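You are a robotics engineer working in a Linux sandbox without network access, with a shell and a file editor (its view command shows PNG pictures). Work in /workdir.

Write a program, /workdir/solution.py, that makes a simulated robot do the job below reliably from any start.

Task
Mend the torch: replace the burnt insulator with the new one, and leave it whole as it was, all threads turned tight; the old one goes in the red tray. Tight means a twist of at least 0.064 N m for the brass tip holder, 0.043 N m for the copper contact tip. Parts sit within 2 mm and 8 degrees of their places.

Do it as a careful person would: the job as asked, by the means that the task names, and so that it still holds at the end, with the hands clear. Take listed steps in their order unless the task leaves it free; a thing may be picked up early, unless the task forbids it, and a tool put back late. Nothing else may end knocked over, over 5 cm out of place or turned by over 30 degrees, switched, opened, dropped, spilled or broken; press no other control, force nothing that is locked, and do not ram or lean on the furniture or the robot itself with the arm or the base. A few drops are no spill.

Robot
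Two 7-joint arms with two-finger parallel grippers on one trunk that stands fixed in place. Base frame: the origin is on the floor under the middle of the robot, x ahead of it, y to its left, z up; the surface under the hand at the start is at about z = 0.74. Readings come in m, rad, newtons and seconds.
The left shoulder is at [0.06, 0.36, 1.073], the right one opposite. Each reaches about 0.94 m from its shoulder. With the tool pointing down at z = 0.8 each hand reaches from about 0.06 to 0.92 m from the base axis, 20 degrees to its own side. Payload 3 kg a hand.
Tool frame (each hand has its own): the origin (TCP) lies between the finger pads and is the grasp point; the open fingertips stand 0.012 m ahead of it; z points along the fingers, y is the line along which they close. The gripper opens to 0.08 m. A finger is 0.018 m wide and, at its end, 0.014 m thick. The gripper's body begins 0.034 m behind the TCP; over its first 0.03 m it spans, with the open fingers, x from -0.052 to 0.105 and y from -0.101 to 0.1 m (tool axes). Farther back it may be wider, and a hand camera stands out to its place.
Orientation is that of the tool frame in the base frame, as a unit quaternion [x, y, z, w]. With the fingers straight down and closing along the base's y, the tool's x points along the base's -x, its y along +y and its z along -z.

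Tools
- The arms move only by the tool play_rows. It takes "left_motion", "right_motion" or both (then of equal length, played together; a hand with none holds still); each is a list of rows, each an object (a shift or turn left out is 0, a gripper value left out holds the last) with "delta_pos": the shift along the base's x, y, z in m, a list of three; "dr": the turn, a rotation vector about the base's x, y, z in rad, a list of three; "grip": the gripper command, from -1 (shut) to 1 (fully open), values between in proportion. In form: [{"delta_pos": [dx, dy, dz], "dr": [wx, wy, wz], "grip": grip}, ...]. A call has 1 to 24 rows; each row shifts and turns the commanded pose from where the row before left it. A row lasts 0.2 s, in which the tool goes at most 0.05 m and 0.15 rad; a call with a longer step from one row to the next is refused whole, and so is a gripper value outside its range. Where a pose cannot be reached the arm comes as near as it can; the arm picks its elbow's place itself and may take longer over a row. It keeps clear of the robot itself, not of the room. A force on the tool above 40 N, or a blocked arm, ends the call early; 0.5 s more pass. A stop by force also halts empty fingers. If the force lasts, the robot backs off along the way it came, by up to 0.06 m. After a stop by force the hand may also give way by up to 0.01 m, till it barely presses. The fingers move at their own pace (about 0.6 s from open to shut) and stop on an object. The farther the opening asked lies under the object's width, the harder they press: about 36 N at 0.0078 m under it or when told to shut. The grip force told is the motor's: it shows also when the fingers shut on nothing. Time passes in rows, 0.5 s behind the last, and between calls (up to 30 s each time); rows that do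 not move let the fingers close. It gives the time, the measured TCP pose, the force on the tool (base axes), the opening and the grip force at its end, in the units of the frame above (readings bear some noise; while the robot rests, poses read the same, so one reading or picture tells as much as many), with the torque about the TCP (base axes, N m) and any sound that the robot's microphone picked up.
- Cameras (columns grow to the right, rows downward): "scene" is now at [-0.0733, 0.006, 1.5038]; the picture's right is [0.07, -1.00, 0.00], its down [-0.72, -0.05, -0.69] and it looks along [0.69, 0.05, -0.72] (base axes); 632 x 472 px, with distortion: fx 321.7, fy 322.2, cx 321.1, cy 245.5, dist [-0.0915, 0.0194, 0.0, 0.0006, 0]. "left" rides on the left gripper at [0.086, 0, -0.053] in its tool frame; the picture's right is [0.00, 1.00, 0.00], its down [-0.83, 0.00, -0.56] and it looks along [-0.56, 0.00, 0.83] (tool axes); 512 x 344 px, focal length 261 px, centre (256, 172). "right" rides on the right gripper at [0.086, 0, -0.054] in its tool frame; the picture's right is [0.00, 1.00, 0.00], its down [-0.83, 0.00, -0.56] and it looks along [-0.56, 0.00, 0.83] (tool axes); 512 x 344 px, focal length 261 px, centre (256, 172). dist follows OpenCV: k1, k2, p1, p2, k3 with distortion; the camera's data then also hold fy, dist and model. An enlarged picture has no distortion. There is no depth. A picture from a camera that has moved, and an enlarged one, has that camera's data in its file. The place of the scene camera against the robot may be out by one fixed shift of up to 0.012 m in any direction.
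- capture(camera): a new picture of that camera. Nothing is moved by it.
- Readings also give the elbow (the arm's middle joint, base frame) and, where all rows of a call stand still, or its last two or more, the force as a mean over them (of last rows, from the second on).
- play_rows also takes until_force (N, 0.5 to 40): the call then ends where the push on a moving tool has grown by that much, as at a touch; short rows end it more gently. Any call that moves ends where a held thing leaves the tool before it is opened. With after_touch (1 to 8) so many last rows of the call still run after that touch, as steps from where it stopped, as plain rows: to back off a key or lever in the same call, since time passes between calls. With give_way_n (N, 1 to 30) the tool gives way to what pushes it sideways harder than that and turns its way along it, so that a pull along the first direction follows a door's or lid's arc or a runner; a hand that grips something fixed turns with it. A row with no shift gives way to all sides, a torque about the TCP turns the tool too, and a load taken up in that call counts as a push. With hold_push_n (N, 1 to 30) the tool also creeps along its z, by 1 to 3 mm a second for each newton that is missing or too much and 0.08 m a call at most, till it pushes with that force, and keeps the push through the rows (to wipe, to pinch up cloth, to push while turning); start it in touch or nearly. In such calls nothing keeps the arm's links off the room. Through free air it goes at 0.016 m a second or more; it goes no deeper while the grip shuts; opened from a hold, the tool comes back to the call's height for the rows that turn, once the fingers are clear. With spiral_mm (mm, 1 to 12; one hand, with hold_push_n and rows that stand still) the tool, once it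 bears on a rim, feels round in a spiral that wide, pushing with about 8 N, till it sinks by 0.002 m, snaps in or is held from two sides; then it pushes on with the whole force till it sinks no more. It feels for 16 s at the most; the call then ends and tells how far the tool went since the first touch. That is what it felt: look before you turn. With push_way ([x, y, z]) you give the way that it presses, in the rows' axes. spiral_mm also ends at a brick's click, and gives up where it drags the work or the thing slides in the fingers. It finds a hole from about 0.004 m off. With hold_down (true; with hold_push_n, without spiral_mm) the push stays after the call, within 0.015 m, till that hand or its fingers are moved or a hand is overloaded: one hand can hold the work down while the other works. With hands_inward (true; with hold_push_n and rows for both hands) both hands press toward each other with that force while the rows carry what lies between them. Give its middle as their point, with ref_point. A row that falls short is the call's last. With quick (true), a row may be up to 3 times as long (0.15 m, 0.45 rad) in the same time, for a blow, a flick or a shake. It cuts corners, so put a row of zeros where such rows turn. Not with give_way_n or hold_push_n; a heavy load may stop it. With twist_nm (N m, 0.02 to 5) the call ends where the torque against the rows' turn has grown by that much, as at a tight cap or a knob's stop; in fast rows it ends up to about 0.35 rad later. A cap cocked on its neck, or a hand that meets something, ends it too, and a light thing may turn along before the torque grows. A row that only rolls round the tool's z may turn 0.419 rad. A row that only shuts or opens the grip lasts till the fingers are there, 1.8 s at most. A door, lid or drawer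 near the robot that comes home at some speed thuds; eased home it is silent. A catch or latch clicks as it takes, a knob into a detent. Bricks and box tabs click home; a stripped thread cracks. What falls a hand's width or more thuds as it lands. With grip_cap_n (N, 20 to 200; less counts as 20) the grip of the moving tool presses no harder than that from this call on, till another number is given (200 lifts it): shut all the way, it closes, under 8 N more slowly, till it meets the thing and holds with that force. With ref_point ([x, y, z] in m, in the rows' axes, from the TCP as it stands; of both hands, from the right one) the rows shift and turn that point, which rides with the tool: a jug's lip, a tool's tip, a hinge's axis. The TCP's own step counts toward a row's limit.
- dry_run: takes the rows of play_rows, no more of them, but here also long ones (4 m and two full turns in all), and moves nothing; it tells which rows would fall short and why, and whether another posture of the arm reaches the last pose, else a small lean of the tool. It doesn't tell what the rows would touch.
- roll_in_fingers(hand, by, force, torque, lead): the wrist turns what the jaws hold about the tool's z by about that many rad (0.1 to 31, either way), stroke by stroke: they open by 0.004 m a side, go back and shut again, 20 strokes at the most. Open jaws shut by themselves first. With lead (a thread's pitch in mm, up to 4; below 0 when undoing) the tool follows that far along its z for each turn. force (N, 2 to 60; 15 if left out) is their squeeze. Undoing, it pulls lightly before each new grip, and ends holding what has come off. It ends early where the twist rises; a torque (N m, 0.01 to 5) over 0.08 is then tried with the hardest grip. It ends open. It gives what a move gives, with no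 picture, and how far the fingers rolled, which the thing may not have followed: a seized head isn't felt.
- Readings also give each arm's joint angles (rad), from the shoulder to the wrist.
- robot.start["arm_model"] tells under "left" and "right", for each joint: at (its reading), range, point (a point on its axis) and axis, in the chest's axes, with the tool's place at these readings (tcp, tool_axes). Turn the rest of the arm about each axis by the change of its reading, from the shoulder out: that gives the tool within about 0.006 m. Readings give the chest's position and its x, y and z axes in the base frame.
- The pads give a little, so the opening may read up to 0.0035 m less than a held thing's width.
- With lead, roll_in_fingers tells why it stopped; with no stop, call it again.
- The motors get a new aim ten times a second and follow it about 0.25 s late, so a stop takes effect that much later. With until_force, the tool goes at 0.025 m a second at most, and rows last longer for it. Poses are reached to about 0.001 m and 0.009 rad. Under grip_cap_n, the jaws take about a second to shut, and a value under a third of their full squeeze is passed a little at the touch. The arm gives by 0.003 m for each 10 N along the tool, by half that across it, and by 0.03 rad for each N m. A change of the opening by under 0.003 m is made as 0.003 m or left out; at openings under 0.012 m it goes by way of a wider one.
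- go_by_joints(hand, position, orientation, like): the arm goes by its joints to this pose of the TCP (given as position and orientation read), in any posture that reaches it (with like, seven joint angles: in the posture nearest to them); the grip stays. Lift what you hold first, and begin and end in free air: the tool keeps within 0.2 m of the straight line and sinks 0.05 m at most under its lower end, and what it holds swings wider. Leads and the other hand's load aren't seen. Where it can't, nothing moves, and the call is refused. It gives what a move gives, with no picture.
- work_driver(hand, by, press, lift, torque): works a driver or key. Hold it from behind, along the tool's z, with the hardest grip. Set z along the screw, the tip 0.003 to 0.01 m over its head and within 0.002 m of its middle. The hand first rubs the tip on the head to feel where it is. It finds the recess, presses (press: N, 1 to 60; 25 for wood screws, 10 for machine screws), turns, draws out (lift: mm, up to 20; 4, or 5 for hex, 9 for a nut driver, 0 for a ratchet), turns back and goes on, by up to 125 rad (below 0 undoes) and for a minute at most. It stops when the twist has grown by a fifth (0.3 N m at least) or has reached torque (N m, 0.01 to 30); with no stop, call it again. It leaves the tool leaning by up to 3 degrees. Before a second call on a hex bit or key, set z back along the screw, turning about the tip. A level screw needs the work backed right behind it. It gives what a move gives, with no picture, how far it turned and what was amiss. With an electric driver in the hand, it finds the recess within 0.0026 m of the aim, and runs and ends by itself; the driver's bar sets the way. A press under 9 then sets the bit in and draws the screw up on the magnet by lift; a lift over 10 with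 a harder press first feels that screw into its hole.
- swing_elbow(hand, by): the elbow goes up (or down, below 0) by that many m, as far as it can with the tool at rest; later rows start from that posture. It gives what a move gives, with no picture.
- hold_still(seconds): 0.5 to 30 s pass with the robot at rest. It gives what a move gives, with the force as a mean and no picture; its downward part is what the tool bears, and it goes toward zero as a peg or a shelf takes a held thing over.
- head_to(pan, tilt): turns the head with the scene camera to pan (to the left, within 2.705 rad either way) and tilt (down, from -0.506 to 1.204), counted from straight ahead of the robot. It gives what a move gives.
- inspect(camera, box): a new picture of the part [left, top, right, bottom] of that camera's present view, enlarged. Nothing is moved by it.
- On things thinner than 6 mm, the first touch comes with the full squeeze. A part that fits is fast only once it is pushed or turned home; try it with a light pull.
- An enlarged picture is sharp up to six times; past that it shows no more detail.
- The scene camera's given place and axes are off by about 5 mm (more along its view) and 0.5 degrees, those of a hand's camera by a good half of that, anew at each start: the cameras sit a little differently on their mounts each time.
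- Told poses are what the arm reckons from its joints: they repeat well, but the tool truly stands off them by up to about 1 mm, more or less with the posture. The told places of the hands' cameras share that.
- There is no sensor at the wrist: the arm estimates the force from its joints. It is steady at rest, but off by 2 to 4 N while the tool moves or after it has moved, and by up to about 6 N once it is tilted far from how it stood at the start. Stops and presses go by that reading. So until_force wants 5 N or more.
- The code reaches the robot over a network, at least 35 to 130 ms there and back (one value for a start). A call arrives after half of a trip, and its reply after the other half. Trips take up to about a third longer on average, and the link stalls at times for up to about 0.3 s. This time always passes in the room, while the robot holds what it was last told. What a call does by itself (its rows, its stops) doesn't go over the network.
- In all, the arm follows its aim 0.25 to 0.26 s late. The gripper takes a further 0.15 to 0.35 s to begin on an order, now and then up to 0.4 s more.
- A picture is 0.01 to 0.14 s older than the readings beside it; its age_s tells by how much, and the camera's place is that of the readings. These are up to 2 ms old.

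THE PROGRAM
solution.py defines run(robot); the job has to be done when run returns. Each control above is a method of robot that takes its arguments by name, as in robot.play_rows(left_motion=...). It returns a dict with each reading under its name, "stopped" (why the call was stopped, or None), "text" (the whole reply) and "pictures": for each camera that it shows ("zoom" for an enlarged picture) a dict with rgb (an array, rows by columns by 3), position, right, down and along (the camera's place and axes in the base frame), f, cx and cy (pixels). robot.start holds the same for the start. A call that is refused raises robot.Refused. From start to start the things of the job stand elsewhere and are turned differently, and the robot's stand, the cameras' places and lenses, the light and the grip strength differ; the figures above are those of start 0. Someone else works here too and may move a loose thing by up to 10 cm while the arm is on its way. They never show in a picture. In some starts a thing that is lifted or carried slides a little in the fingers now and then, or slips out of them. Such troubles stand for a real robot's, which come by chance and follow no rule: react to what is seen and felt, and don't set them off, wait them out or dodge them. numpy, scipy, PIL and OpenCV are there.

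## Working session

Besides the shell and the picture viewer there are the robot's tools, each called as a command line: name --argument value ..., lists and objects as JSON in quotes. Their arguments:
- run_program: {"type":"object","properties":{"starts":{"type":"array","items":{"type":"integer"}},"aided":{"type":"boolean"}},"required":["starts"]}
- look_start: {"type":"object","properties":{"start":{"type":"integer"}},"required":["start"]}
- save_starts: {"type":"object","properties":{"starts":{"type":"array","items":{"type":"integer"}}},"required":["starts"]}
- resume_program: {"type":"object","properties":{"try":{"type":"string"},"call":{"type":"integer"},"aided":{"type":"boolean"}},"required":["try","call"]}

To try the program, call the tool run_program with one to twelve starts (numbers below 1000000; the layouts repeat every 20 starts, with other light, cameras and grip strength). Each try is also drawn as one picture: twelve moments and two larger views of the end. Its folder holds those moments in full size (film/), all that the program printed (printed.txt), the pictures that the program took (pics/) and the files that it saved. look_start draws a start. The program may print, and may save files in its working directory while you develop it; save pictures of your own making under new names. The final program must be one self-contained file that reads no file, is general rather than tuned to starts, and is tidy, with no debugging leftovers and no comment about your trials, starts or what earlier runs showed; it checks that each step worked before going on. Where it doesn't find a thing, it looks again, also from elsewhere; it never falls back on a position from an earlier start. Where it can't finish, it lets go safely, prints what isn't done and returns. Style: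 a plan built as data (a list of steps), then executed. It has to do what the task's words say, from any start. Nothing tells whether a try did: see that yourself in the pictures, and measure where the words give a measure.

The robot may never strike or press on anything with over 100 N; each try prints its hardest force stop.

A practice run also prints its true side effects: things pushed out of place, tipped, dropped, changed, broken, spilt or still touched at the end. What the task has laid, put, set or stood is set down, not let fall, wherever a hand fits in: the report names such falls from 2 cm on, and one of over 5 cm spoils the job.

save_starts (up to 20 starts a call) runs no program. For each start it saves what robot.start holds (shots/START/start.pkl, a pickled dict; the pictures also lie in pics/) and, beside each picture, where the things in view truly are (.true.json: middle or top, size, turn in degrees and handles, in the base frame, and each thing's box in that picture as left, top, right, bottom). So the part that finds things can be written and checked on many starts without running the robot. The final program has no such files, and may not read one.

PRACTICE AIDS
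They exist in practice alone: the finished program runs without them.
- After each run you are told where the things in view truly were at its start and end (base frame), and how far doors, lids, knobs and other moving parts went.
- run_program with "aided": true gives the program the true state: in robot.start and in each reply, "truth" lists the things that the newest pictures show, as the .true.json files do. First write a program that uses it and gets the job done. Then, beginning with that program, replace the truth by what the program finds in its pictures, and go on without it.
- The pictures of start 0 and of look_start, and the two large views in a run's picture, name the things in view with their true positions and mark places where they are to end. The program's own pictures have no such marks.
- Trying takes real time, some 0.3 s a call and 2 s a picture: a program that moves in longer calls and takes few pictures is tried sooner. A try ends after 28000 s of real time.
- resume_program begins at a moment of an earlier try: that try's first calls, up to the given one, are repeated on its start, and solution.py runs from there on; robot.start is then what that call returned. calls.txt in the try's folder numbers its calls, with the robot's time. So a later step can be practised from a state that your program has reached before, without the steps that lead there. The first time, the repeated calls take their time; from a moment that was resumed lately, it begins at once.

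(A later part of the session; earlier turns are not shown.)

```bash
cd /workdir; sed -n '/fit the diffuser/,/screw the contact/p' runs/052_start60/log.txt | cut -c1-170; echo; grep -E "push noz|down noz|snap" runs/052_start6[0135]/log.txt | cut -c1-170; tail -3 runs/052_start63/stops.txt | cut -c1-100; sed -n '/put the burnt/,/fit the new/p' runs/052_start61/log.txt | cut -c1-170
```

```text
== [719] t=1053.4 fit the diffuser
[723] room diffus @[430.2 99.2 756.1] room=22.0 pose=[0. 0.] opening=32.0 arm=left
[727] sight diffus @[430.3 99.5 740.1] err=[-0.7 -0.5 0.1] tilt=180 yaw=149.0 match=0.65 tint=0.18 moved=[0.11 0.31 0. ]
[730] sight diffus @[430.2 99.4 740.1] err=[-0.8 -0.6 0.1] tilt=180 yaw=149.0 match=0.62 tint=0.15 moved=[-0.09 -0.11 0. ]
[735] sight diffus @[430.1 99.4 740.1] err=[-0.9 -0.6 0.1] tilt=180 yaw=149.0 match=0.55 tint=0.18 moved=[-0.16 -0.01 0. ]
[743] in hand diffus @[549.5 18.5 932.7] err=[ 0.5 -0.5 -0.3] tilt=180 yaw=148.0 match=0.4 moved=[-0. -1.47 0.92]
[745] probe diffus @[550.1 19.2 918.3] moved=[ 0.22 -0.05 0.2 ] force=[-0.6 3.4 8. ]
[748] probe diffus @[550.6 19. 918.3] moved=[ 0.72 -0.22 0.2 ] force=[-1.6 3.1 9.4]
[751] probe diffus @[549.6 18.8 918.3] moved=[-0.28 -0.45 0.2 ] force=[1.5 5.4 6. ]
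[754] probe diffus @[550.1 19.7 918.3] moved=[0.22 0.45 0.2 ] force=[-0.1 3.5 8.8]
[757] probe diffus @[550. 18.8 918.4] moved=[ 0.12 -0.45 0.3 ] force=[0.6 2.9 8. ]
[761] probe diffus @[549.6 19.6 918.3] moved=[-0.28 0.35 0.2 ] force=[1.1 2.9 7.3]
[771] probe diffus @[550.5 18.5 918.3] moved=[ 0.62 -0.72 0.2 ] force=[0.3 2.2 5.5]
[772] SLIP why=the white gas diffuser does not go onto the torch
[772] room diffus @[429.6 100.8 755.6] room=22.0 pose=[0. 0.] opening=32.0 arm=left
[775] room diffus @[429.6 100.8 755.6] room=22.0 pose=[0. 0.] opening=32.0 arm=left
[783] sight diffus @[428.3 100.4 740.1] err=[-0.7 -0.6 0.1] tilt=180 yaw=147.0 match=0.64 tint=0.17 moved=[-1.39 0.01 0. ]
[785] room diffus @[428.3 100.4 756.1] room=22.0 pose=[0. 0.] opening=32.0 arm=left
[790] sight diffus @[428.4 100. 740.1] err=[-0.6 -1. 0.1] tilt=180 yaw=147.0 match=0.64 tint=0.31 moved=[ 0.08 -0.36 0. ]
[793] sight diffus @[428.4 100. 740.1] err=[-0.6 -1. 0.1] tilt=180 yaw=147.0 match=0.63 tint=0.16 moved=[0.02 0.02 0. ]
[798] sight diffus @[428.1 100.2 740.1] err=[-0.9 -0.8 0.1] tilt=180 yaw=147.0 match=0.57 tint=0.15 moved=[-0.27 0.21 0. ]
[805] in hand diffus @[548.9 18.5 930.4] err=[-0.1 -0.5 0.4] tilt=180 yaw=145.0 match=0.4 moved=[ 0. -0.46 2.31]
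[805] SLIP why=the white gas diffuser has slid in the fingers
[805] room diffus @[430.2 100.3 756.1] room=22.0 pose=[0. 0.] opening=32.0 arm=left
[808] room diffus @[430.2 100.3 756.1] room=22.0 pose=[0. 0.] opening=32.0 arm=left
[816] sight diffus @[429.9 99.1 740.1] err=[-0.1 -0.9 0.1] tilt=180 yaw=145.0 match=0.64 tint=0.13 moved=[-0.11 -0.43 0. ]
[818] room diffus @[429.9 99.1 756.1] room=22.0 pose=[0. 0.] opening=32.0 arm=left
[824] sight diffus @[429.8 99.2 740.1] err=[-0.2 -0.8 0.1] tilt=180 yaw=145.0 match=0.65 tint=0.14 moved=[-0.08 0.03 0. ]
[827] sight diffus @[430. 99.4 740.1] err=[-0. -0.6 0.1] tilt=180 yaw=145.0 match=0.62 tint=0.05 moved=[0.18 0.24 0. ]
[832] sight diffus @[429.9 99.3 740.1] err=[-0.1 -0.7 0.1] tilt=180 yaw=145.0 match=0.58 tint=0.07 moved=[ 0.11 -0.11 0. ]
[839] in hand diffus @[549.7 19.4 931. ] err=[-0.3 -0.6 0. ] tilt=180 yaw=144.0 match=0.41 moved=[-0. -0.92 1.9 ]
[839] SLIP why=the white gas diffuser has slid in the fingers
[839] room diffus @[430.1 99.5 755.9] room=22.0 pose=[0. 0.] opening=32.0 arm=left
[842] room diffus @[430.1 99.5 755.9] room=22.0 pose=[0. 0.] opening=32.0 arm=left
[850] sight diffus @[429.9 98.6 740.1] err=[-0.1 -0.4 0.1] tilt=180 yaw=144.0 match=0.63 tint=0.06 moved=[-0.18 -0.97 0. ]
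[852] room diffus @[429.9 98.6 756.1] room=22.0 pose=[0. 0.] opening=32.0 arm=left
[858] sight diffus @[424.6 96.7 740.1] err=[66.6 36.7 0.1] tilt=180 yaw=143.0 match=0.01 tint=0.29 moved=[-5.26 -1.88 0. ]
[858] SLIP why=the white gas diffuser is no longer where it stood
[863] identify diffus @[439.2 102.2 749.1] match=[0.01 0.03] up=0.0 tint=0.27 out=True
[869] identify diffus @[350.8 55.1 740.1] match=[0.67] up=1.0 tint=0.05 out=True
[870] room diffus @[350.8 55.1 756.1] room=22.0 pose=[-45. 0.] opening=32.0 arm=left
[878] sight diffus @[350.2 55. 740.1] match=0.65 tint=0.32 moved=[-0.6 -0.07 0. ]
[881] sight diffus @[350.3 55. 740.1] match=0.61 tint=0.02 moved=[ 0.16 -0.04 0. ]
[886] sight diffus @[350.6 55.1 740.1] match=0.58 tint=0.05 moved=[0.36 0.06 0. ]
[893] in hand diffus @[550.1 18.8 932.5] err=[ 0.1 -1.2 -0.5] tilt=180 yaw=142.0 match=0.47 moved=[-0. -0.84 0.33]
[901] probe diffus @[550.2 19.3 918.3] moved=[0.4 0.07 0.2 ] force=[0. 5.1 9.9]
[908] probe diffus @[550.4 19.1 918.3] moved=[ 0.6 -0.13 0.2 ] force=[0.2 4. 8.3]
[914] probe diffus @[548.9 19.1 918.4] moved=[-0.97 -0.14 0.3 ] force=[0.4 2.7 7.3]
[922] probe diffus @[550. 19.7 918.4] moved=[0.19 0.44 0.3 ] force=[0.1 3.3 7.5]
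[926] probe diffus @[549.7 19. 915.5] moved=[-0.1 -0.23 -2.6 ] force=[0.5 2.2 1.9]
[930] down diffus @[549.5 18.9 898.2] short=0.1 force=[2.1 1.1 1.3]
[933] sight diffus @[549.5 18.9 898.1] err=[-0.5 -1.1 0.1] tilt=180 yaw=142.0 match=0.63 tint=0.19 moved=[-0.32 -0.32 -3.04]
== [933] t=1347.3 screw the contact tip tight

runs/052_start60/log.txt:[1081] down nozzle @[550.1 18.5 855.3] short=5.2 force=[0.8 0.2 1.9]
runs/052_start60/log.txt:   [1082] heard: snap
runs/052_start60/log.txt:[1082] push nozzle @[549.9 18.6 850. ] short=-0.1 force=[-0.9 3.4 14.2]
runs/052_start61/log.txt:[921] down nozzle @[600.4 121.1 855.5] short=4.9 force=[ 0.7 1.1 -1. ]
runs/052_start61/log.txt:   [922] heard: snap
runs/052_start61/log.txt:[922] push nozzle @[600.6 121.1 850.5] short=-0.1 force=[-1.4 4.2 13.2]
runs/052_start63/log.txt:[994] down nozzle @[549.8 70.7 856.4] short=5.6 force=[ 1.6 0. -0.8]
runs/052_start63/log.txt:   [995] heard: snap
runs/052_start63/log.txt:[995] push nozzle @[549.9 70.8 850.9] short=0.1 force=[-1.4 3.2 13.9]
runs/052_start65/log.txt:[926] down nozzle @[549.6 120.8 857.1] short=5.9 force=[-1.9 0.6 -0.8]
runs/052_start65/log.txt:   [927] heard: snap
runs/052_start65/log.txt:[927] push nozzle @[549.8 120.9 851.6] short=0.4 force=[-4.7 2.8 15.4]
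884 5.0 stopped in row 4 (left hand): the force on the tool changed by as much as was asked; the com
991 7.0 stopped in row 9 (left hand): the force on the tool changed by as much as was asked; the com
993 7.0 stopped in row 4 (left hand): the force on the tool changed by as much as was asked; the com
== [513] t=754.5 put the burnt insulator in the tray
[520] sight insula @[600.6 121.3 868.4] err=[0.6 1.3 0.4] tilt=0 yaw=-90.0 match=0.29 tint=0.02 moved=[ 0. 0.13 -12.16]
[535] SLIP why=the right arm does not reach [0.44 0.19 1. ]
[535] room insula @[565.1 43.1 757.7] room=14.0 pose=[60. 0.] opening=32.0 arm=right
[540] room insula @[558.7 50. 757.7] room=8.0 pose=[45. 0.] opening=32.0 arm=right
[549] sight insula @[559. 51.2 743.5] err=[ 1. 1.2 -0.5] tilt=0 yaw=-43.0 match=0.51 tint=0.09 moved=[0.59 0.58 0. ]
[553] room insula @[559. 51.2 757.5] room=8.0 pose=[45. 0.] opening=32.0 arm=left
[556] sight insula @[558.3 50.2 743.5] err=[ 0.3 0.2 -0.5] tilt=0 yaw=-43.0 match=0.52 tint=0.1 moved=[-0.64 -1. 0. ]
[560] sight insula @[559. 51.8 743.5] err=[ 1. 1.8 -0.5] tilt=0 yaw=-43.0 match=0.5 tint=0.07 moved=[0.64 1.53 0. ]
[565] sight insula @[559.2 52. 743.5] err=[ 1.2 2. -0.5] tilt=0 yaw=-43.0 match=0.46 tint=0.1 moved=[1.26 1.4 0. ]
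[568] room insula @[559.4 49. 758.6] room=8.0 pose=[45. 0.] opening=32.0 arm=left
[571] room insula @[559.1 49.3 758.6] room=8.0 pose=[45. 0.] opening=32.0 arm=left
[580] sight insula @[559.2 49.2 744.6] err=[0.2 1.2 0.6] tilt=0 yaw=-42.0 match=0.54 tint=0.07 moved=[0.53 0.6 0. ]
== [580] t=854.2 fit the new insulator
```

```bash
cd /workdir && wc -l src/*.py && cat src/a_parts.py
```

```text
   96 src/a_parts.py
  271 src/b_vision.py
  315 src/c_arm.py
  233 src/d_bench.py
  777 src/e_job.py
  115 src/z_dev.py
 1807 total
"""Mend a MIG torch: strip its head, swap the burnt insulator, build it up again.

The torch stands upright in a stand. Each hand first calibrates its camera on the
nozzle's mouth, which also gives the torch's axis as that arm reckons it. Parts are
then located by fitting the edges of their known shapes to enlarged pictures.
The job itself is the list PLAN at the end of the file. Units: m, rad, N.
"""

import itertools
import math
from dataclasses import dataclass, replace

import cv2
import numpy as np
from scipy.optimize import least_squares, minimize
from scipy.spatial.transform import Rotation

MM = 1e-3
DEG = math.pi / 180
UP = np.array([0.0, 0.0, 1.0])
AHEAD = np.array([1.0, 0.0, 0.0])
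LEFT = np.array([0.0, 1.0, 0.0])
UPRIGHT = np.eye(3)

ROUGH_TABLE = 0.74      # height of the table top, until it has been measured
MOUTH = 0.204           # the nozzle's mouth over the table
STUD_TOP = 0.154        # the end of the threaded stud over the table
BLOCK_TOP = 0.012       # the wooden block that takes the contact tip
TIP_SHANK = 0.006       # how deep the tip stands in it
TRAY_FLOOR = 0.004
TRAY_RIM = 0.025
THREAD_TURNS = 4.0      # both threads, from the first bite to the seat
TRAVEL = 0.265          # the TCP over the table on its way from place to place
FINGERTIP = 0.012       # how far the fingers stand out beyond the TCP
SPARE = 0.014           # how much wider than a part the jaws open


class Trouble(Exception):
    """A step cannot be finished."""


class Setback(Trouble):
    """A part or a hand is not where it was thought to be; the step has to be begun anew."""


# ---------------------------------------------------------------- the parts

@dataclass(frozen=True)
class Part:
    """A turned part. Shapes are lists of (height over the foot, radius) in mm."""
    name: str
    outside: tuple
    bore: tuple             # edges of the hole, as seen from the top
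    seat: float             # its foot over the table when it sits on the torch
    grip: float             # the TCP over its foot when it is held
    width: float            # between the jaws
    tint: tuple             # log(red/green), log(blue/green), less those of the table
    hexagon: tuple = ()     # from, to, across flats
    pitch: float = 0.0
    droop: float = 0.0      # how far its top sinks when it lies on its side
    either_way_up: bool = False

    @property
    def height(self):
        return self.outside[-1][0] * MM

    @property
    def radius(self):
        return max(r for _, r in self.outside) * MM


def sleeve(name, height, bore, seat, grip, tint):
    """One of the chamfered rings that slide onto the torch."""
    outside = ((0, 8.4), (0.6, 9), (height - 0.6, 9), (height, 8.4))
    hole = ((0.6, bore), (height - 0.6, bore), (height, bore + 0.6))
    return Part(name, outside, hole, seat, grip, 0.018, tint, either_way_up=True)


BURNT = sleeve("burnt insulator", 12, 4.35, 0.128, 0.014, (0.48, 0.06))
NEW = sleeve("new insulator", 12, 4.35, 0.128, 0.014, (-0.72, -0.45))
SPACER = sleeve("blue spacer ring", 8, 4.35, 0.140, 0.0135, (-0.52, 0.92))
DIFFUSER = sleeve("white gas diffuser", 20, 5.85, 0.158, 0.016, (0.24, 0.12))
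HOLDER = Part("brass tip holder", ((0, 8), (10, 8), (10, 5.5), (29.1, 5.5), (30, 4.65)),
              ((30, 3.15),), 0.148, 0.0135, 0.0175, (0.55, -0.9),
              hexagon=(0, 10, 16), pitch=1.25 * MM, droop=7 * DEG)
TIP = Part("copper contact tip",
           ((0, 2.0), (0.7, 2.7), (6, 2.7), (6, 6), (18, 6), (18, 5.2), (24, 5.2), (30, 2.5)),
           ((30, 0.7),), 0.172, 0.0195, 0.0125, (0.95, -0.55),
           hexagon=(6, 18, 12), pitch=1.0 * MM)
NOZZLE = Part("silver nozzle", ((0, 12.5), (72, 12.5), (94, 9.97)), ((94, 7.93),),
              0.110, 0.064, 0.025, (0.17, 0.03))

TINT_STAND = (-0.25, 0.85)
TINT_TRAY = (1.5, -0.05)
TINT_BLOCK = (0.5, -0.38)
TINT_SHADOW = (0.12, -0.17)
```

```bash
cd /workdir && cat src/e_job.py
```

```text
# ---------------------------------------------------------------- the job

GOOD_MATCH = 0.22       # for a part that is expected at a place
SURE_MATCH = 0.35       # for one that is searched for
FAINT_MATCH = 0.1       # for one on the torch or in the jaws, which blur its edges
ATTEMPTS = 8
YAWS = np.arange(-16, 17) * 15 * DEG
TILTS = np.array([0, -25, 25, -35, 35]) * DEG
STEEP_TILT = 50 * DEG   # the most that the hand can tilt with its fingertips at the table
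NUDGES = np.vstack([np.zeros(3), circle(1.0, count=6)[0][[0, 3, 1, 4, 2, 5]]])


def hover(part):
    """The TCP over a part's foot when the open fingers are just clear of it."""
    return part.height + FINGERTIP + 0.012


def gape(part):
    """The opening with which the fingers go round a part."""
    return part.width + SPARE


def is_upright(attitude):
    return attitude[2, 2] > 0.9


@dataclass(frozen=True)
class Grip:
    """A way to take a part that stands or lies."""
    part: Part
    foot: np.ndarray
    attitude: np.ndarray
    yaw: float
    tilt: float
    lean: float             # the tilt that then brings the part upright
    drawback: float
    slant: float = 0.0      # how far the jaws are off square with a lying part

    @property
    def end_to_end(self):
        return abs(self.slant) > 60 * DEG

    @property
    def width(self):
        return self.part.height if self.end_to_end else self.part.width

    @property
    def opening(self):
        return self.width + SPARE * (3 if self.slant and not self.end_to_end else 1)

    @property
    def place(self):
        """Where the TCP goes."""
        part, top, lowest = self.part, self.attitude[:, 2], finger_depth(self.tilt) + 0.0015
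        if is_upright(self.attitude):
            return self.foot + UP * max(part.grip, lowest)
        floor = self.foot[2] + top[2] * part.height / 2 - part.radius
        return at_height(self.foot + top * (part.height / 2 if self.slant else part.grip - 0.002), floor + lowest)


def grips(part, foot, attitude):
    """The ways to take a part.

    One that has fallen over is best taken with the hand tilted steeply over its top, since tilting
    the hand the other way then stands it up. Any other grip only serves to lay it down ready for that.
    """
    if is_upright(attitude):
        return [Grip(part, foot, attitude, yaw, tilt, tilt, abs(tilt) * 0.1)
                for yaw in YAWS for tilt in (0.0, -15 * DEG, -25 * DEG)]
    ends = [(foot, attitude)]
    if part.either_way_up:
        ends.append((foot + attitude[:, 2] * part.height, turned(UP, math.pi) @ attitude))
    prone = 90 * DEG + part.droop
    ways = [Grip(part, *end, heading_of(end[1][:, 2]), STEEP_TILT, STEEP_TILT - prone, 0.0) for end in ends]
    slants = np.array([0, -1, 1]) * (40 if part is NOZZLE else 90) * DEG
    for half_turns, slant, tilt in itertools.product(range(-2, 3), slants, TILTS):
        yaw = heading_of(attitude[:, 2]) + half_turns * math.pi + slant
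        lean = tilt + (prone if half_turns % 2 else -prone)
        ways.append(Grip(part, foot, attitude, yaw, tilt, lean, (0.04 if slant else 0.03) + abs(tilt) * 0.02, slant))
    return ways


class Job:
    """The steps of the repair."""

    def __init__(self, robot):
        readings = dict(robot.start)
        self.head = Head(robot)
        self.left, self.right = self.arms = Arm(robot, "left", readings), Arm(robot, "right", readings)
        self.bench = None
        self.block = None
        self.missed = []        # the yaws at which the hand has failed to take the present part

    # ------------------------------------------------------------ getting about

    def working_arm(self):
        return max(self.arms, key=lambda arm: apart(arm.aim, arm.home))

    def arm_for(self, place):
        """The left arm does the work unless a place is much nearer to the right one."""
        left, right = (apart(place, arm.shoulder) for arm in self.arms)
        return self.right if right < left - (0.1 if left < 0.76 else 0.0) else self.left

    def park_hands(self):
        for arm in self.arms:
            arm.park()

    def travel(self, arm, place, yaw, tilt=0.0):
        """Takes a hand to a place from above, with the other hand out of the way."""
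        (self.right if arm is self.left else self.left).park()
        if apart(arm.aim, place) > 0.025 or abs(yaw - arm.yaw) + abs(tilt - arm.tilt) > 0.02:
            if arm.twisted and not arm.held:
                arm.park()
            height = arm.axis[2] + TRAVEL + (0.045 if arm.held is NOZZLE or tilt or arm.tilt else 0.0)
            arm.rise(height)
            arm.go(at_height(place, max(height, place[2])), yaw, tilt)
        if np.linalg.norm(arm.aim - place) > 0.002:
            arm.go(place, yaw, step=0.03)

    def survey_over(self, arm, place):
        """Goes high over a place and brings the map round it up to date."""
        self.travel(arm, arm.nearest_to(at_height(place, arm.axis[2] + TRAVEL + 0.025)), 0.0)
        self.glance(arm)

    def roomiest(self, part, poses, drawbacks):
        """Which of some (arm, place, yaw, tilt, opening) leaves most room round the hand at a part."""
        room = self.bench.clearances(poses, part)
        merit = room - drawbacks - [0.001 * abs(pose[2]) for pose in poses]
        if merit.max() < -0.5:
            raise Trouble(f"there is no room for the hand at the {part.name}")
        note("room", part, poses[merit.argmax()][1], room=room[merit.argmax()] * 1e3, pose=np.array(poses[merit.argmax()][2:4]) / DEG, opening=poses[merit.argmax()][4], arm=poses[merit.argmax()][0].side)
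        return merit.argmax()

    # ------------------------------------------------------------ looking round

    def lookouts(self):
        """Cameras that overlook the table, one after another."""
        yield self.head
        for arm in self.arms:
            arm.go(np.array([0.36, 0.12 * arm.sign, 1.25]), 0.0, 0.0)
            yield arm
            arm.park()

    def sight_torch(self):
        """The middle of the blue stand and the foot of the nozzle next to it, roughly."""
        for camera in self.lookouts():
            view = camera.look()
            top = TopView(view, ROUGH_TABLE + 0.01, view.table_tint())
            table = grown(opened(top.bare(), 0.02), 0.05)
            for area, stand, _ in blobs(opened(top.tinted(TINT_STAND, 0.5) & table, 0.004))[:3]:
                if area < 0.001:
                    break
                guess = at_height(stand, ROUGH_TABLE + NOZZLE.seat)
                foot, match = fit_part(camera.look(guess + UP * 0.04, 0.17), NOZZLE, guess, (AHEAD, LEFT), 0.11)
                note("torch", None, foot, match=match)
                if match > GOOD_MATCH:
                    return stand, foot
        raise Trouble("the torch is not to be seen")

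    def glance(self, arm):
        """Brings the map of the bench up to date with what a hand sees from where it is."""
        view = arm.look()
        top = TopView(view, arm.axis[2] + 0.004, arm.tint, finger_mask(arm, view))
        self.bench.update(top)
        return top

    def surveys(self, *places):
        """Top views of the bench: over the given places, then from either side of the torch."""
        stations = [(self.arm_for(place), place - AHEAD * 0.1) for place in places]
        for arm in sorted(self.arms, key=lambda arm: apart(arm.aim, arm.home), reverse=True):
            stations.append((arm, arm.axis + [-0.17, 0.1 * arm.sign, 0]))
        for arm, place in stations:
            self.travel(arm, arm.nearest_to(at_height(place, arm.axis[2] + 0.42)), 0.0)
            yield self.glance(arm)

    def sight(self, arm, part, foot, ways, reach, needed=GOOD_MATCH):
        """The foot of an upright part near a guess, or None; also the picture."""
        view = arm.look(foot + UP * part.height / 2, 0.012 + np.max(reach) + 0.7 * part.height)
        found, match = fit_part(view, part, foot, ways, reach)
        off_tint = arm.off_tint(view, part, found)
        note("sight", part, found, match=match, tint=off_tint, view=view, moved=found - foot)
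        return (found if match > needed and off_tint < 0.5 else None), view

    def sight_lying(self, arm, part, middle, reach, heading=0.0, spread=math.pi):
        """The foot and attitude of a part that lies on its side near a guess, or None."""
        view = arm.look(middle, 0.02 + reach + 0.7 * part.height)
        foot, attitude, match = fit_lying(view, part, middle, reach, heading, spread)
        off_tint = arm.off_tint(view, part, foot, attitude)
        note("lying", part, foot, match=match, tint=off_tint, view=view, axis=attitude[:, 2], heading=heading_of(attitude[:, 2]) / DEG)
        return (foot, attitude) if match > GOOD_MATCH and off_tint < 0.5 else None

    def sight_on_torch(self, arm, part, over=0.006):
        """Where a part's foot appears on the torch, up to so far over its seat, or None; also the picture."""
        if not arm.held:
            self.travel(arm, arm.axis + UP * (max(part.seat + hover(part), STUD_TOP + 0.024) + over), arm.yaw)
        ways, reach = (UP, arm.attitude[:, 1]), (over / 2 + 0.001, 0.0016)
        needed = GOOD_MATCH if part.pitch else FAINT_MATCH
        return self.sight(arm, part, arm.axis + UP * (part.seat + over / 2), ways, reach, needed)

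    def is_seated(self, arm, part):
        """Tells whether a part is down in its seat; in doubt, the far side is viewed as well."""
        gaps = []
        for _ in range(2):
            foot, _ = self.sight_on_torch(arm, part)
            if foot is not None:
                gaps.append(foot[2] - arm.axis[2] - part.seat)
                if np.mean(gaps) < 0.0008 + 0.0004 * len(gaps):
                    return True
            low, high = arm.yaw_range(arm.axis)
            arm.roll(np.clip(arm.yaw + math.copysign(math.pi, low + high - 2 * arm.yaw), low, high) - arm.yaw)
        return False

    def identify(self, part, eye, point):
        """Looks from close by for a part, upright or lying, that eye has seen in line with point."""
        arm = self.arm_for(point)
        floor = arm.axis[2] + self.bench.floor_at(point)
        standing, lying = (point + (eye - point) * (floor + rise - point[2]) / (eye[2] - point[2])
                           for rise in (part.height / 2, part.radius))
        if part is TIP and self.bench.block[cell_of(standing)]:
            floor = arm.axis[2] + BLOCK_TOP - TIP_SHANK
        self.travel(arm, arm.nearest_to(at_height(lying, arm.axis[2] + TRAVEL + 0.025)), 0.0)
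        reach = 0.015 + 0.25 * part.height
        view = arm.look(lying, 0.02 + reach + 0.7 * part.height)
        foot, match = fit_part(view, part, at_height(standing, floor), (AHEAD, LEFT), reach)
        fits = [(foot, UPRIGHT, match)]
        if match < SURE_MATCH:
            fits.append(fit_lying(view, part, lying, reach, 0.0, math.pi))
        foot, attitude, match = max(fits, key=lambda fit: fit[2])
        note("identify", part, foot, match=[fit[2] for fit in fits], view=view, axis=attitude[:, 2], up=attitude[2, 2], tint=arm.off_tint(view, part, foot, attitude), out=str(stands_out(view, part, foot, attitude, arm.tint)))
        needed = SURE_MATCH if part is NOZZLE else GOOD_MATCH       # it mirrors the table, so its colour tells little
        if (match > needed and arm.off_tint(view, part, foot, attitude) < 0.42
                and stands_out(view, part, foot, attitude, arm.tint)):
            self.bench.places[part] = foot, attitude
        return part in self.bench.places

    def search(self, part):
        """Finds a part anywhere on the table, beginning where it last stood or was held."""
        last, tried = self.working_arm().position, []
        if part in self.bench.places:
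            last = body_points(part, *self.bench.places.pop(part)).mean(0)
            if self.identify(part, last + UP, last):
                return
        for top in self.surveys(last):
            for point in self.bench.suspects(part, top, last):
                if all(apart(point, other) > 0.012 for other in tried):
                    tried.append(point)
                    if self.identify(part, top.view.eye, point):
                        return
        raise Setback(f"the {part.name} is not to be found")

    # ------------------------------------------------------------ on the table

    def locate(self, arm, part, foot, yaw):
        """Views a standing part from two sides; returns its foot, with the hand over it at about that yaw."""
        def look(reach):
            found, view = self.sight(arm, part, foot, (AHEAD, LEFT), reach)
            if found is None:
                raise Setback(f"the {part.name} is no longer where it stood")
            sightings.append((view.eye, found))
            return found, view

        sightings = []
        high = foot + UP * (hover(part) + 0.02)
        all_round = [(arm, high, angle, 0.0, gape(part)) for angle in YAWS if arm.can_take(high, angle, 0.0)]
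        if self.bench.clearances(all_round, part).min() < 0.008:
            high = at_height(foot, arm.axis[2] + TRAVEL)
        self.travel(arm, high, yaw + math.copysign(90 * DEG, sum(arm.yaw_range(foot)) - 2 * yaw))
        foot, view = look(0.012)
        if part.hexagon:
            yaw += off_by(fit_spin(view, part, foot) - yaw, 60 * DEG)
        arm.go(at_height(foot, high[2]), yaw)
        arm.go(foot + UP * hover(part), step=0.03)
        look(0.004)
        return at_height(crossing(sightings), foot[2])

    def best_grip(self, part):
        """The arm and the way to take a part that leave most room. Ways that have failed count for less."""
        place = self.bench.places[part]
        nearest = self.arm_for(place[0])
        self.survey_over(nearest, place[0])
        ways = list(itertools.product(self.arms, grips(part, *place)))
        poses = [(arm, grip.place, grip.yaw, grip.tilt, grip.opening) for arm, grip in ways]
        drawbacks = [grip.drawback + 0.02 * (arm is not nearest)
                     + 0.01 * sum(abs(grip.yaw - yaw) < 35 * DEG for yaw in self.missed) for arm, grip in ways]
        return ways[self.roomiest(part, poses, drawbacks)]

    def take(self, part):
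        """Takes a part from the table or the block; returns the arm."""
        arm, grip = self.best_grip(part)
        self.missed.append(grip.yaw)
        arm.open(grip.opening)
        if grip.lean:
            self.close_in_askew(arm, grip)
        else:
            self.close_in(arm, part, self.locate(arm, part, grip.foot, grip.yaw))
        del self.bench.places[part]
        self.missed.clear()
        arm.move(arm.aim + UP * 0.012, step=0.004)
        return arm

    def pick_up(self, part):
        """Takes a part upright in an upright hand, if need be after moving it; returns the arm."""
        for _ in range(5):
            arm = self.take(part)
            if not arm.lean:
                return arm
            self.put_aside(arm, part)
        raise Trouble(f"the {part.name} cannot be stood up")

    def lower_fingers(self, arm, part, place):
< truncated lines 313-453 >
        axes = arm.attitude
        foot = arm.position + axes @ offset
        view = arm.look(foot + UP * part.height / 2, 0.018 + 0.7 * part.height)
        found, match = fit_part(view, part, foot, (axes @ way, axes @ LEFT), (reach, 0.0012), axes @ FINGERS_DOWN)
        note("in hand", part, found, match=match, view=view, moved=axes.T @ (found - foot))
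        if match < FAINT_MATCH:
            raise Setback(f"the {part.name} is not to be seen in the fingers")
        return axes.T @ (found - arm.position)

    def check_grip(self, arm, part):
        """Makes sure that a part has not slid in the jaws, and measures where they have centred it."""
        apparent = self.in_hand(arm, part, arm.apparent, UP, 0.003 + 0.35 * part.grip)
        if abs(apparent[2] - arm.apparent[2]) > 0.0012 + 0.015 * part.grip:
            raise Setback(f"the {part.name} has slid in the fingers")
        arm.offset[1] = apparent[1]

    def insert(self, arm, entry, play):
        """Probes lightly with the held part's foot round entry; tells whether it has sunk past that height."""
        for nudge in NUDGES:
            arm.line_up(entry + nudge * 1.2 * play + UP * 0.0015, 0.45 * play)
            arm.move(arm.aim - UP * 0.0045, step=0.001, rest=1)
            note("probe", arm.held, arm.foot, moved=arm.foot - entry, force=arm.force)
            if arm.foot[2] < entry[2] - 0.0016:
                return True
            arm.move(arm.aim + UP * 0.005)
        return False

    def stroke_from(self, arm, spin, way):
        """The first and last yaw of the longest stroke with the jaws on a hexagon's flats."""
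        low, high = arm.yaw_range(arm.axis)
        yaws = spin + np.arange(-6, 6) * 60 * DEG
        yaws = yaws[(yaws > low) & (yaws < high)]
        return (yaws[0], yaws[-1])[::way]

    def grip_on_torch(self, arm, part, way):
        """Grips a part on the torch, a threaded one so that it can be turned that way (1 undoes)."""
        self.travel(arm, arm.axis + UP * TRAVEL, 0.0)
        arm.open(gape(part))
        foot, view = self.sight_on_torch(arm, part, self.way_in(part))
        if foot is None:
            foot = arm.axis + UP * part.seat    # hard to see, or gone: the jaws will tell
        if part.pitch:
            first, _ = self.stroke_from(arm, fit_spin(view, part, foot), way)
            arm.roll(first - arm.yaw)
        arm.go(at_height(arm.axis, arm.aim[2]))
        self.close_in(arm, part, at_height(arm.axis, foot[2]))

    def regrip(self, arm, part, yaw, height):
        """Takes a new grip on a part that its thread holds with its foot at that height."""
        foot = at_height(arm.axis, height)
        arm.open(gape(part))
        arm.roll(yaw - arm.yaw)
        arm.go(foot + UP * part.grip, within=0.0006)
        arm.shut_on(part, foot)

    def is_free(self, arm):
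        """Tells by a light pull whether the held part is off its thread."""
        start = arm.position[2]
        arm.move(at_height(arm.aim, start + 0.003), rest=2)
        rise = arm.position[2] - start
        note("pull", arm.held, arm.position, rise=rise, force=arm.force)
        if rise < 0.0017:
            arm.move(at_height(arm.aim, start))
        return rise >= 0.0017

    def unscrew(self, arm, part):
        first, last = self.stroke_from(arm, arm.yaw, 1)
        height = arm.foot[2]
        while height < arm.axis[2] + part.seat + 2 * THREAD_TURNS * part.pitch:
            arm.roll(last - first)
            height += part.pitch * (last - first) / (2 * math.pi)
            if self.is_free(arm):
                return
            self.regrip(arm, part, first, height)
        raise Trouble(f"the {part.name} does not come undone")

    def start_thread(self, arm, part):
        """Sets the held part on its thread and turns it until that has bitten."""
        start = arm.axis + UP * (part.seat + THREAD_TURNS * part.pitch)
        first, last = self.stroke_from(arm, arm.yaw, -1)
        for nudge in NUDGES[:3]:
            arm.rise(start[2] + part.grip + 0.008)
            arm.roll(first - arm.yaw)
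            arm.line_up(start + nudge * 0.7 * MM + UP * 0.003, 0.3 * MM)
            arm.feel_down(arm.aim - UP * 0.007, step=0.001)
            note("touch", part, arm.foot, moved=arm.foot - start, force=arm.force)
            arm.move(arm.aim - UP * 0.001)
            arm.roll(last - first)
            if not self.is_free(arm):
                return start[2] - part.pitch * (first - last) / (2 * math.pi)
        raise Setback(f"the thread of the {part.name} does not bite")

    def screw_down(self, arm, part, height):
        """Turns a part whose thread has bitten, from that height on, until the jaws give on it."""
        first, last = self.stroke_from(arm, arm.yaw, -1)
        seat = arm.axis[2] + part.seat
        while height > seat - THREAD_TURNS * part.pitch:
            self.regrip(arm, part, first, max(height, seat))
            height -= part.pitch * (first - last) / (2 * math.pi)
            if height > seat + 0.2 * part.pitch:
                arm.roll(last - first)
            elif self.jaws_ride_up(arm, last) if part is TIP else self.pads_slip(arm, part, last):
                return
        raise Setback(f"the {part.name} does not come tight")

    def jaws_ride_up(self, arm, last):
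        """One stroke; tells whether it ended where the hexagon stood still and pried the jaws apart."""
        opening = arm.opening
        while arm.yaw > last + 0.01:
            arm.roll(-15 * DEG)
            opening = min(opening, arm.opening)
            note("twist", TIP, None, opening=arm.opening, mNm=arm.readings["left_wrist_torque"][2] * 1e3, grip=arm.readings["left_grasp_force"])
            if arm.opening > opening + 0.0006:
                note("ride", TIP, arm.foot, opening=arm.opening - opening, yaw=arm.yaw / DEG)
                return True
        return False

    def pads_slip(self, arm, part, last):
        """One stroke; tells whether the hexagon stood still under the pads in the last of it."""
        spins = []
        for angle in (last + 30 * DEG - arm.yaw, -30 * DEG):
            arm.roll(angle)
            note("twist", part, None, opening=arm.opening, mNm=arm.readings["left_wrist_torque"][2] * 1e3, grip=arm.readings["left_grasp_force"])
            foot, view = self.sight_on_torch(arm, part, 0.002)
            if foot is None:
                return False
            spins.append(fit_spin(view, part, foot))
        note("spins", part, foot, spins=np.array(spins) / DEG)
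        return abs(off_by(spins[1] - spins[0], 60 * DEG)) < 10 * DEG

    def slide_home(self, arm, part):
        """Lowers the held part down the torch, easing it past where it catches."""
        seat = arm.axis[2] + part.seat
        for _ in range(3):
            arm.feel_down(arm.aim - UP * (arm.foot[2] - seat + 0.003), 7.0, 0.002)
            note("down", part, arm.foot, short=arm.foot[2] - seat, force=arm.force)
            if arm.foot[2] < seat + (0.016 if part is NOZZLE else 0.003):
                return
            if not self.insert(arm, at_height(arm.axis, arm.foot[2]), 0.4 * MM):
                return

    def snap_home(self, arm, part):
        """Pushes the held nozzle into its seat, harder each time until it is heard to snap."""
        arm.snapped = False
        for force, beyond in ((22.0, 0.007), (29.0, 0.010), (35.0, 0.014)):
            depth = (arm.aim + arm.attitude @ arm.offset - arm.axis)[2] - part.seat + beyond
            arm.move(arm.aim - UP * depth, step=depth / MOST_ROWS, until_force=max(5.0, force - arm.force[2]))
            note("push", part, arm.foot, short=arm.foot[2] - arm.axis[2] - part.seat, force=arm.force)
            if arm.snapped:
                break
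        arm.move(at_height(arm.aim, arm.position[2]))

    def way_in(self, part):
        """How far over its seat a part can rest on the torch."""
        return min(self.bench.top_of_torch(part) - part.seat, 0.027)

    # ------------------------------------------------------------ the steps

    def find_torch(self):
        """Finds the torch and calibrates each hand on it."""
        stand, foot = self.sight_torch()
        mouth = foot + UP * NOZZLE.height
        for arm in self.arms:
            self.park_hands()
            arm.calibrate(mouth)
            mouth = arm.axis + UP * MOUTH
            arm.tint = arm.look().table_tint()
        self.bench = Bench(self.left.axis, heading_of(stand - foot[:2]))

    def map_bench(self):
        """Makes sure, before anything is taken apart, that the things the job needs are there."""
        for top in self.surveys():
            wood = top.tinted(TINT_BLOCK, 0.2) & disc(self.bench.axis, 0.3) & ~self.bench.walls
            for area, middle, mask in blobs(opened(grown(wood, CELL), 0.012))[:1]:
                if area > 0.001:
                    self.block = top.view.behind(at_height(middle, top.z), self.bench.level + BLOCK_TOP)
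                    self.bench.block = mask
        if self.block is None or not self.bench.tray.any():
            raise Trouble("the wooden block or the red tray is not to be seen")
        self.search(NEW)
        self.glance(self.working_arm())
        self.bench.fixtures = self.bench.clutter & self.bench.seen & ~grown(self.bench.tray, 0.008)

    def take_off(self, part):
        """Takes a part off the torch and puts it aside."""
        if part in self.bench.stack:
            arm = self.right if part is BURNT else self.left
            self.grip_on_torch(arm, part, 1)
            if part.pitch:
                self.unscrew(arm, part)
            clear = at_height(arm.aim, arm.axis[2] + self.bench.top_of_torch(part) + part.grip + 0.014)
            if arm.move(clear, step=0.004):
                raise Trouble(f"the {part.name} does not come off")
            self.bench.stack.remove(part)
            self.put_aside(arm, part)
        else:
            self.put_aside(self.pick_up(part), part)

    def put_on(self, part):
        """Puts a part on the torch and makes it fast."""
        if part in self.bench.stack:
            arm = self.left
            self.grip_on_torch(arm, part, -1)
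            height = arm.foot[2]
            if part.pitch and self.is_free(arm):
                height = self.start_thread(arm, part)
        else:
            arm = self.pick_up(part)
            entry = arm.axis + UP * self.bench.top_of_torch(part)
            self.travel(arm, entry + UP * (part.grip + 0.015), arm.yaw)
            self.check_grip(arm, part)
            if part.pitch:
                height = self.start_thread(arm, part)
            else:
                if part is NOZZLE:
                    entry = arm.axis + UP * (DIFFUSER.seat + DIFFUSER.height)
                    arm.feel_down(entry + UP * (part.grip + 0.006), step=0.004)
                if not self.insert(arm, entry, 0.4 * MM):
                    raise Setback(f"the {part.name} does not go onto the torch")
            self.bench.stack.append(part)
        if part.pitch:
            self.screw_down(arm, part, height)
        else:
            self.slide_home(arm, part)
            if part is NOZZLE:
                self.snap_home(arm, part)
        self.let_go(arm, part)
        if not self.is_seated(arm, part):
            raise Setback(f"the {part.name} is not in its seat")

    def check_tray(self, part):
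        """Makes sure that a part lies in the red tray, and puts it there if it does not."""
        self.search(part)
        self.glance(self.working_arm())
        if not self.bench.in_tray(self.bench.places[part][0]):
            self.put_in_tray(self.pick_up(part), part)
            self.check_tray(part)

    # ------------------------------------------------------------ when things go wrong

    def recover(self, part=None):
        """Frees the hand after a setback and finds out where the part is."""
        arm = self.working_arm()
        if arm.held:
            self.free_hand(arm)
        elif part:
            arm.open(gape(part))
            if apart(arm.position, arm.axis) < 0.03 and part not in self.bench.places:
                self.feel_for(arm, part)
            if part not in self.bench.stack:
                self.search(part)
        else:
            self.park_hands()

    def feel_for(self, arm, part):
        """Finds out with the jaws whether a part is on the torch."""
        if part not in self.bench.stack:
            self.bench.stack.append(part)
        try:
            self.grip_on_torch(arm, part, 1)
        except Setback:
            self.bench.stack.remove(part)
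        self.let_go(arm, part)

    def free_hand(self, arm):
        if arm.held in self.bench.stack:
            self.let_go(arm, arm.held)
        elif arm.held:
            self.put_aside(arm, arm.held)

    def carry_out(self, step, parts):
        """Does one step of the plan, anew after each setback."""
        for attempt in range(ATTEMPTS):
            try:
                if attempt:
                    self.recover(*parts)
                return step(self, *parts)
            except Setback as setback:
                print(f"Trying again: {setback}.")
                note("SLIP", None, None, why=str(setback))
        raise Trouble("too many setbacks")

    def withdraw(self):
        """Sets down what a hand still holds and takes both hands away, as far as that can be done."""
        arm = self.working_arm()
        for action in (lambda: self.free_hand(arm), self.park_hands):
            try:
                action()
            except (Trouble, arm.robot.Refused) as trouble:
                print(f"While withdrawing: {trouble}.")


PLAN = (
    ("clear the view", Job.park_hands, ()),
    ("find the torch", Job.find_torch, ()),
    ("map the bench", Job.map_bench, ()),
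    ("pull off the nozzle", Job.take_off, (NOZZLE,)),
    ("unscrew the contact tip", Job.take_off, (TIP,)),
    ("lift off the diffuser", Job.take_off, (DIFFUSER,)),
    ("unscrew the tip holder", Job.take_off, (HOLDER,)),
    ("lift off the spacer", Job.take_off, (SPACER,)),
    ("put the burnt insulator in the tray", Job.take_off, (BURNT,)),
    ("fit the new insulator", Job.put_on, (NEW,)),
    ("fit the spacer", Job.put_on, (SPACER,)),
    ("screw the tip holder tight", Job.put_on, (HOLDER,)),
    ("fit the diffuser", Job.put_on, (DIFFUSER,)),
    ("screw the contact tip tight", Job.put_on, (TIP,)),
    ("push the nozzle on", Job.put_on, (NOZZLE,)),
    ("check the tray", Job.check_tray, (BURNT,)),
    ("take the hands away", Job.park_hands, ()),
)


def run(robot):
    job = Job(robot)
    for number, (title, step, parts) in enumerate(PLAN):
        try:
            note("step", None, None, title=title, job=job)
            job.carry_out(step, parts)
        except (Trouble, robot.Refused) as trouble:
            print(f"Stopped: {trouble}. Not done:", "; ".join(title for title, _, _ in PLAN[number:]))
            job.withdraw()
            return
    print("The torch is mended.")
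```

```bash
cd /workdir && sed -n 310,456p src/e_job.py
```

```text
        raise Trouble(f"the {part.name} cannot be stood up")

    def lower_fingers(self, arm, part, place):
        if arm.feel_down(place, 8.0, 0.004) > place[2] + 0.002:
            raise Setback(f"something is in the way of the fingers at the {part.name}")
        arm.go(place, within=0.0005)

    def close_in(self, arm, part, foot):
        """Lowers the open fingers round an upright part and grips it."""
        self.lower_fingers(arm, part, foot + UP * part.grip)
        if part not in self.bench.stack:
            seen, _ = self.sight(arm, part, foot, (AHEAD, LEFT), 0.004)
            if seen is None or apart(seen, foot) > 0.003:
                raise Setback(f"the {part.name} is not between the fingers")
            arm.apparent = arm.attitude.T @ (seen - arm.position)
        arm.shut_on(part, foot)

    def close_in_askew(self, arm, grip):
        """Grips a part that lies, or one that only a tilted hand can get at."""
        part, attitude = grip.part, grip.attitude
        heading = heading_of(attitude[:, 2])
        self.travel(arm, grip.place + UP * 0.045, grip.yaw, grip.tilt)
        if is_upright(attitude):
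            foot, _ = self.sight(arm, part, grip.foot, (AHEAD, LEFT), 0.008)
        else:
            middle = grip.foot + attitude[:, 2] * part.height / 2
            foot, attitude = self.sight_lying(arm, part, middle, 0.012, heading, 18 * DEG) or (None, attitude)
        if foot is None:
            raise Setback(f"the {part.name} is no longer where it was")
        place = replace(grip, foot=foot, attitude=attitude).place
        arm.go(at_height(place, arm.aim[2]), grip.yaw + off_by(heading_of(attitude[:, 2]) - heading, 2 * math.pi))
        self.lower_fingers(arm, part, place)
        swing = turned(UP, 0.0 if grip.end_to_end else grip.slant)      # the jaws turn the part square with them
        arm.shut_on(part, place + swing @ (foot - place), swing @ attitude, grip.lean, grip.width)
        arm.offset[1] = -arm.held_axes[1, 2] * part.height / 2

    def let_go(self, arm, part):
        """Opens the hand on a part that is borne, and draws it clear."""
        arm.open(arm.width + SPARE if arm.held else gape(part))
        arm.go(arm.aim + UP * (hover(part) - part.grip + 0.006), step=0.01)

    def resting_pose(self, arm, part, spots):
        """The spot, yaw and tilt for setting the held part down: upright if the grip allows, else ready for that."""
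        upright = abs(arm.lean) < STEEP_TILT
        if upright:
            tilts = arm.lean + np.array([0, 6, 12, 18] if arm.lean else [0]) * DEG
        else:
            tilts = [arm.lean - math.copysign(90 * DEG + part.droop, arm.lean)]
        ways = list(itertools.product(spots, YAWS, tilts))
        drawbacks = np.array([0.05 * apart(spot, spots[0]) + 0.1 * (tilt - tilts[0]) for spot, _, tilt in ways])
        if not upright:
            headings = [(spot, heading_of(attitude_of(yaw, tilt) @ arm.held_axes[:, 2])) for spot, yaw, tilt in ways]
            next_grips = [(arm, spot + UP * 0.016, heading + aside * DEG, STEEP_TILT, gape(part))
                          for spot, heading in headings for aside in (-8, 8)]
            drawbacks -= 2 * self.bench.clearances(next_grips, part).reshape(-1, 2).min(1)
        poses = [(arm, arm.place_over(*way), *way[1:], arm.width + SPARE) for way in ways]
        return ways[self.roomiest(part, poses, drawbacks)]

    def touch_down(self, arm, part, spot, yaw, tilt):
        """Lowers the held part, which may have slid down in the fingers, until the surface at a spot bears it."""
        place = arm.place_over(spot, yaw, tilt)
        slack = 0.008 + 0.4 * part.grip
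        self.travel(arm, place + UP * (slack + 0.003), yaw, tilt)
        if arm.feel_down(place - UP * 0.008) > place[2] + slack:
            raise Setback(f"something is in the way under the {part.name}")

    def leave(self, arm, part, z):
        """Lets go of a part that rests at the height z, and notes where it has come to rest."""
        foot = at_height(arm.foot, z)
        top = arm.attitude @ arm.held_axes[:, 2]
        self.let_go(arm, part)
        if arm.lean:
            self.travel(arm, at_height(foot, arm.axis[2] + TRAVEL), 0.0)
        if top[2] > 0.9:
            foot, _ = self.sight(arm, part, foot, (AHEAD, LEFT), 0.012 if arm.lean else 0.008)
            place = None if foot is None else (foot, UPRIGHT)
        else:
            middle = at_height(foot + top * part.height / 2, z + part.radius)
            place = self.sight_lying(arm, part, middle, 0.02, heading_of(top), 24 * DEG)
        if place is None:
            raise Setback(f"the {part.name} has not stayed where it was put")
        self.bench.places[part] = place

    def set_down(self, arm, part, choose_spots):
        """Sets the held part down on a spot that is chosen anew from what the hand sees on its way."""
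        spot, yaw, tilt = self.resting_pose(arm, part, choose_spots())
        for _ in range(4):
            self.survey_over(arm, spot)
            spot, yaw, tilt = self.resting_pose(arm, part, choose_spots())
            if apart(spot, arm.aim) < 0.08:
                break
        self.touch_down(arm, part, spot, yaw, tilt)
        self.leave(arm, part, spot[2])

    def put_on_table(self, arm, part):
        """The nozzle, which is tall, goes well out of the way."""
        ahead, aside = (-0.15, 0.39) if part is NOZZLE else (-0.12, 0.08)
        wanted = arm.axis + [ahead, aside if arm is self.left else 0.0, 0]
        self.set_down(arm, part, lambda: self.bench.free_spots(part, arm, wanted))

    def put_in_tray(self, arm, part):
        def middle_of_tray():
            depth = depth_in(self.bench.tray)
            if depth.max() < 0.02:
                list(self.surveys())
                raise Setback("the red tray is no longer where it stood")
            return [at_height(GRID[depth > depth.max() - 0.004].mean(0), arm.axis[2] + TRAY_FLOOR)]

        self.set_down(arm, part, middle_of_tray)

    def put_in_block(self, arm, part):
        """Stands the contact tip in a hole of the block, after a touch that tells how it sits in the jaws."""
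        self.survey_over(arm, self.block)
        hole = self.block
        _, yaw, tilt = self.resting_pose(arm, part, [hole])
        for above, reach in ((0.06, 0.025), (0.02, 0.003)):
            self.travel(arm, hole + UP * (part.grip + above), yaw)
            view = arm.look(hole, reach + 0.02)
            hole, match = fit_circles(view, hole, (3.7 * MM,), (AHEAD, LEFT), reach)
            note("hole", None, hole, match=match, view=view)
            if match < 0.4:
                raise Setback("the holes in the wooden block are not to be seen")
        self.touch_down(arm, part, self.block, yaw, tilt)
        arm.offset = arm.attitude.T @ (at_height(arm.foot, hole[2]) - arm.position)
        arm.move(arm.aim + UP * 0.003, rest=1)
        if not arm.lean:
            arm.offset = self.in_hand(arm, part, arm.offset, AHEAD, 0.008)
        if not self.insert(arm, hole, 1.0 * MM):
            raise Setback(f"the {part.name} does not go into the block")
        arm.feel_down(arm.aim - UP * TIP_SHANK)
        self.leave(arm, part, hole[2] - TIP_SHANK)

    def put_aside(self, arm, part):
        if part is BURNT and not arm.lean:
            self.put_in_tray(arm, part)
        elif part is TIP and arm is self.left and abs(arm.lean) < STEEP_TILT:
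            self.put_in_block(arm, part)
        else:
            self.put_on_table(arm, part)

    # ------------------------------------------------------------ on the torch

    def in_hand(self, arm, part, offset, way, reach):
        """Where the held part's foot appears in the tool frame, within reach of a guess along one way."""
        axes = arm.attitude
        foot = arm.position + axes @ offset
        view = arm.look(foot + UP * part.height / 2, 0.018 + 0.7 * part.height)
```

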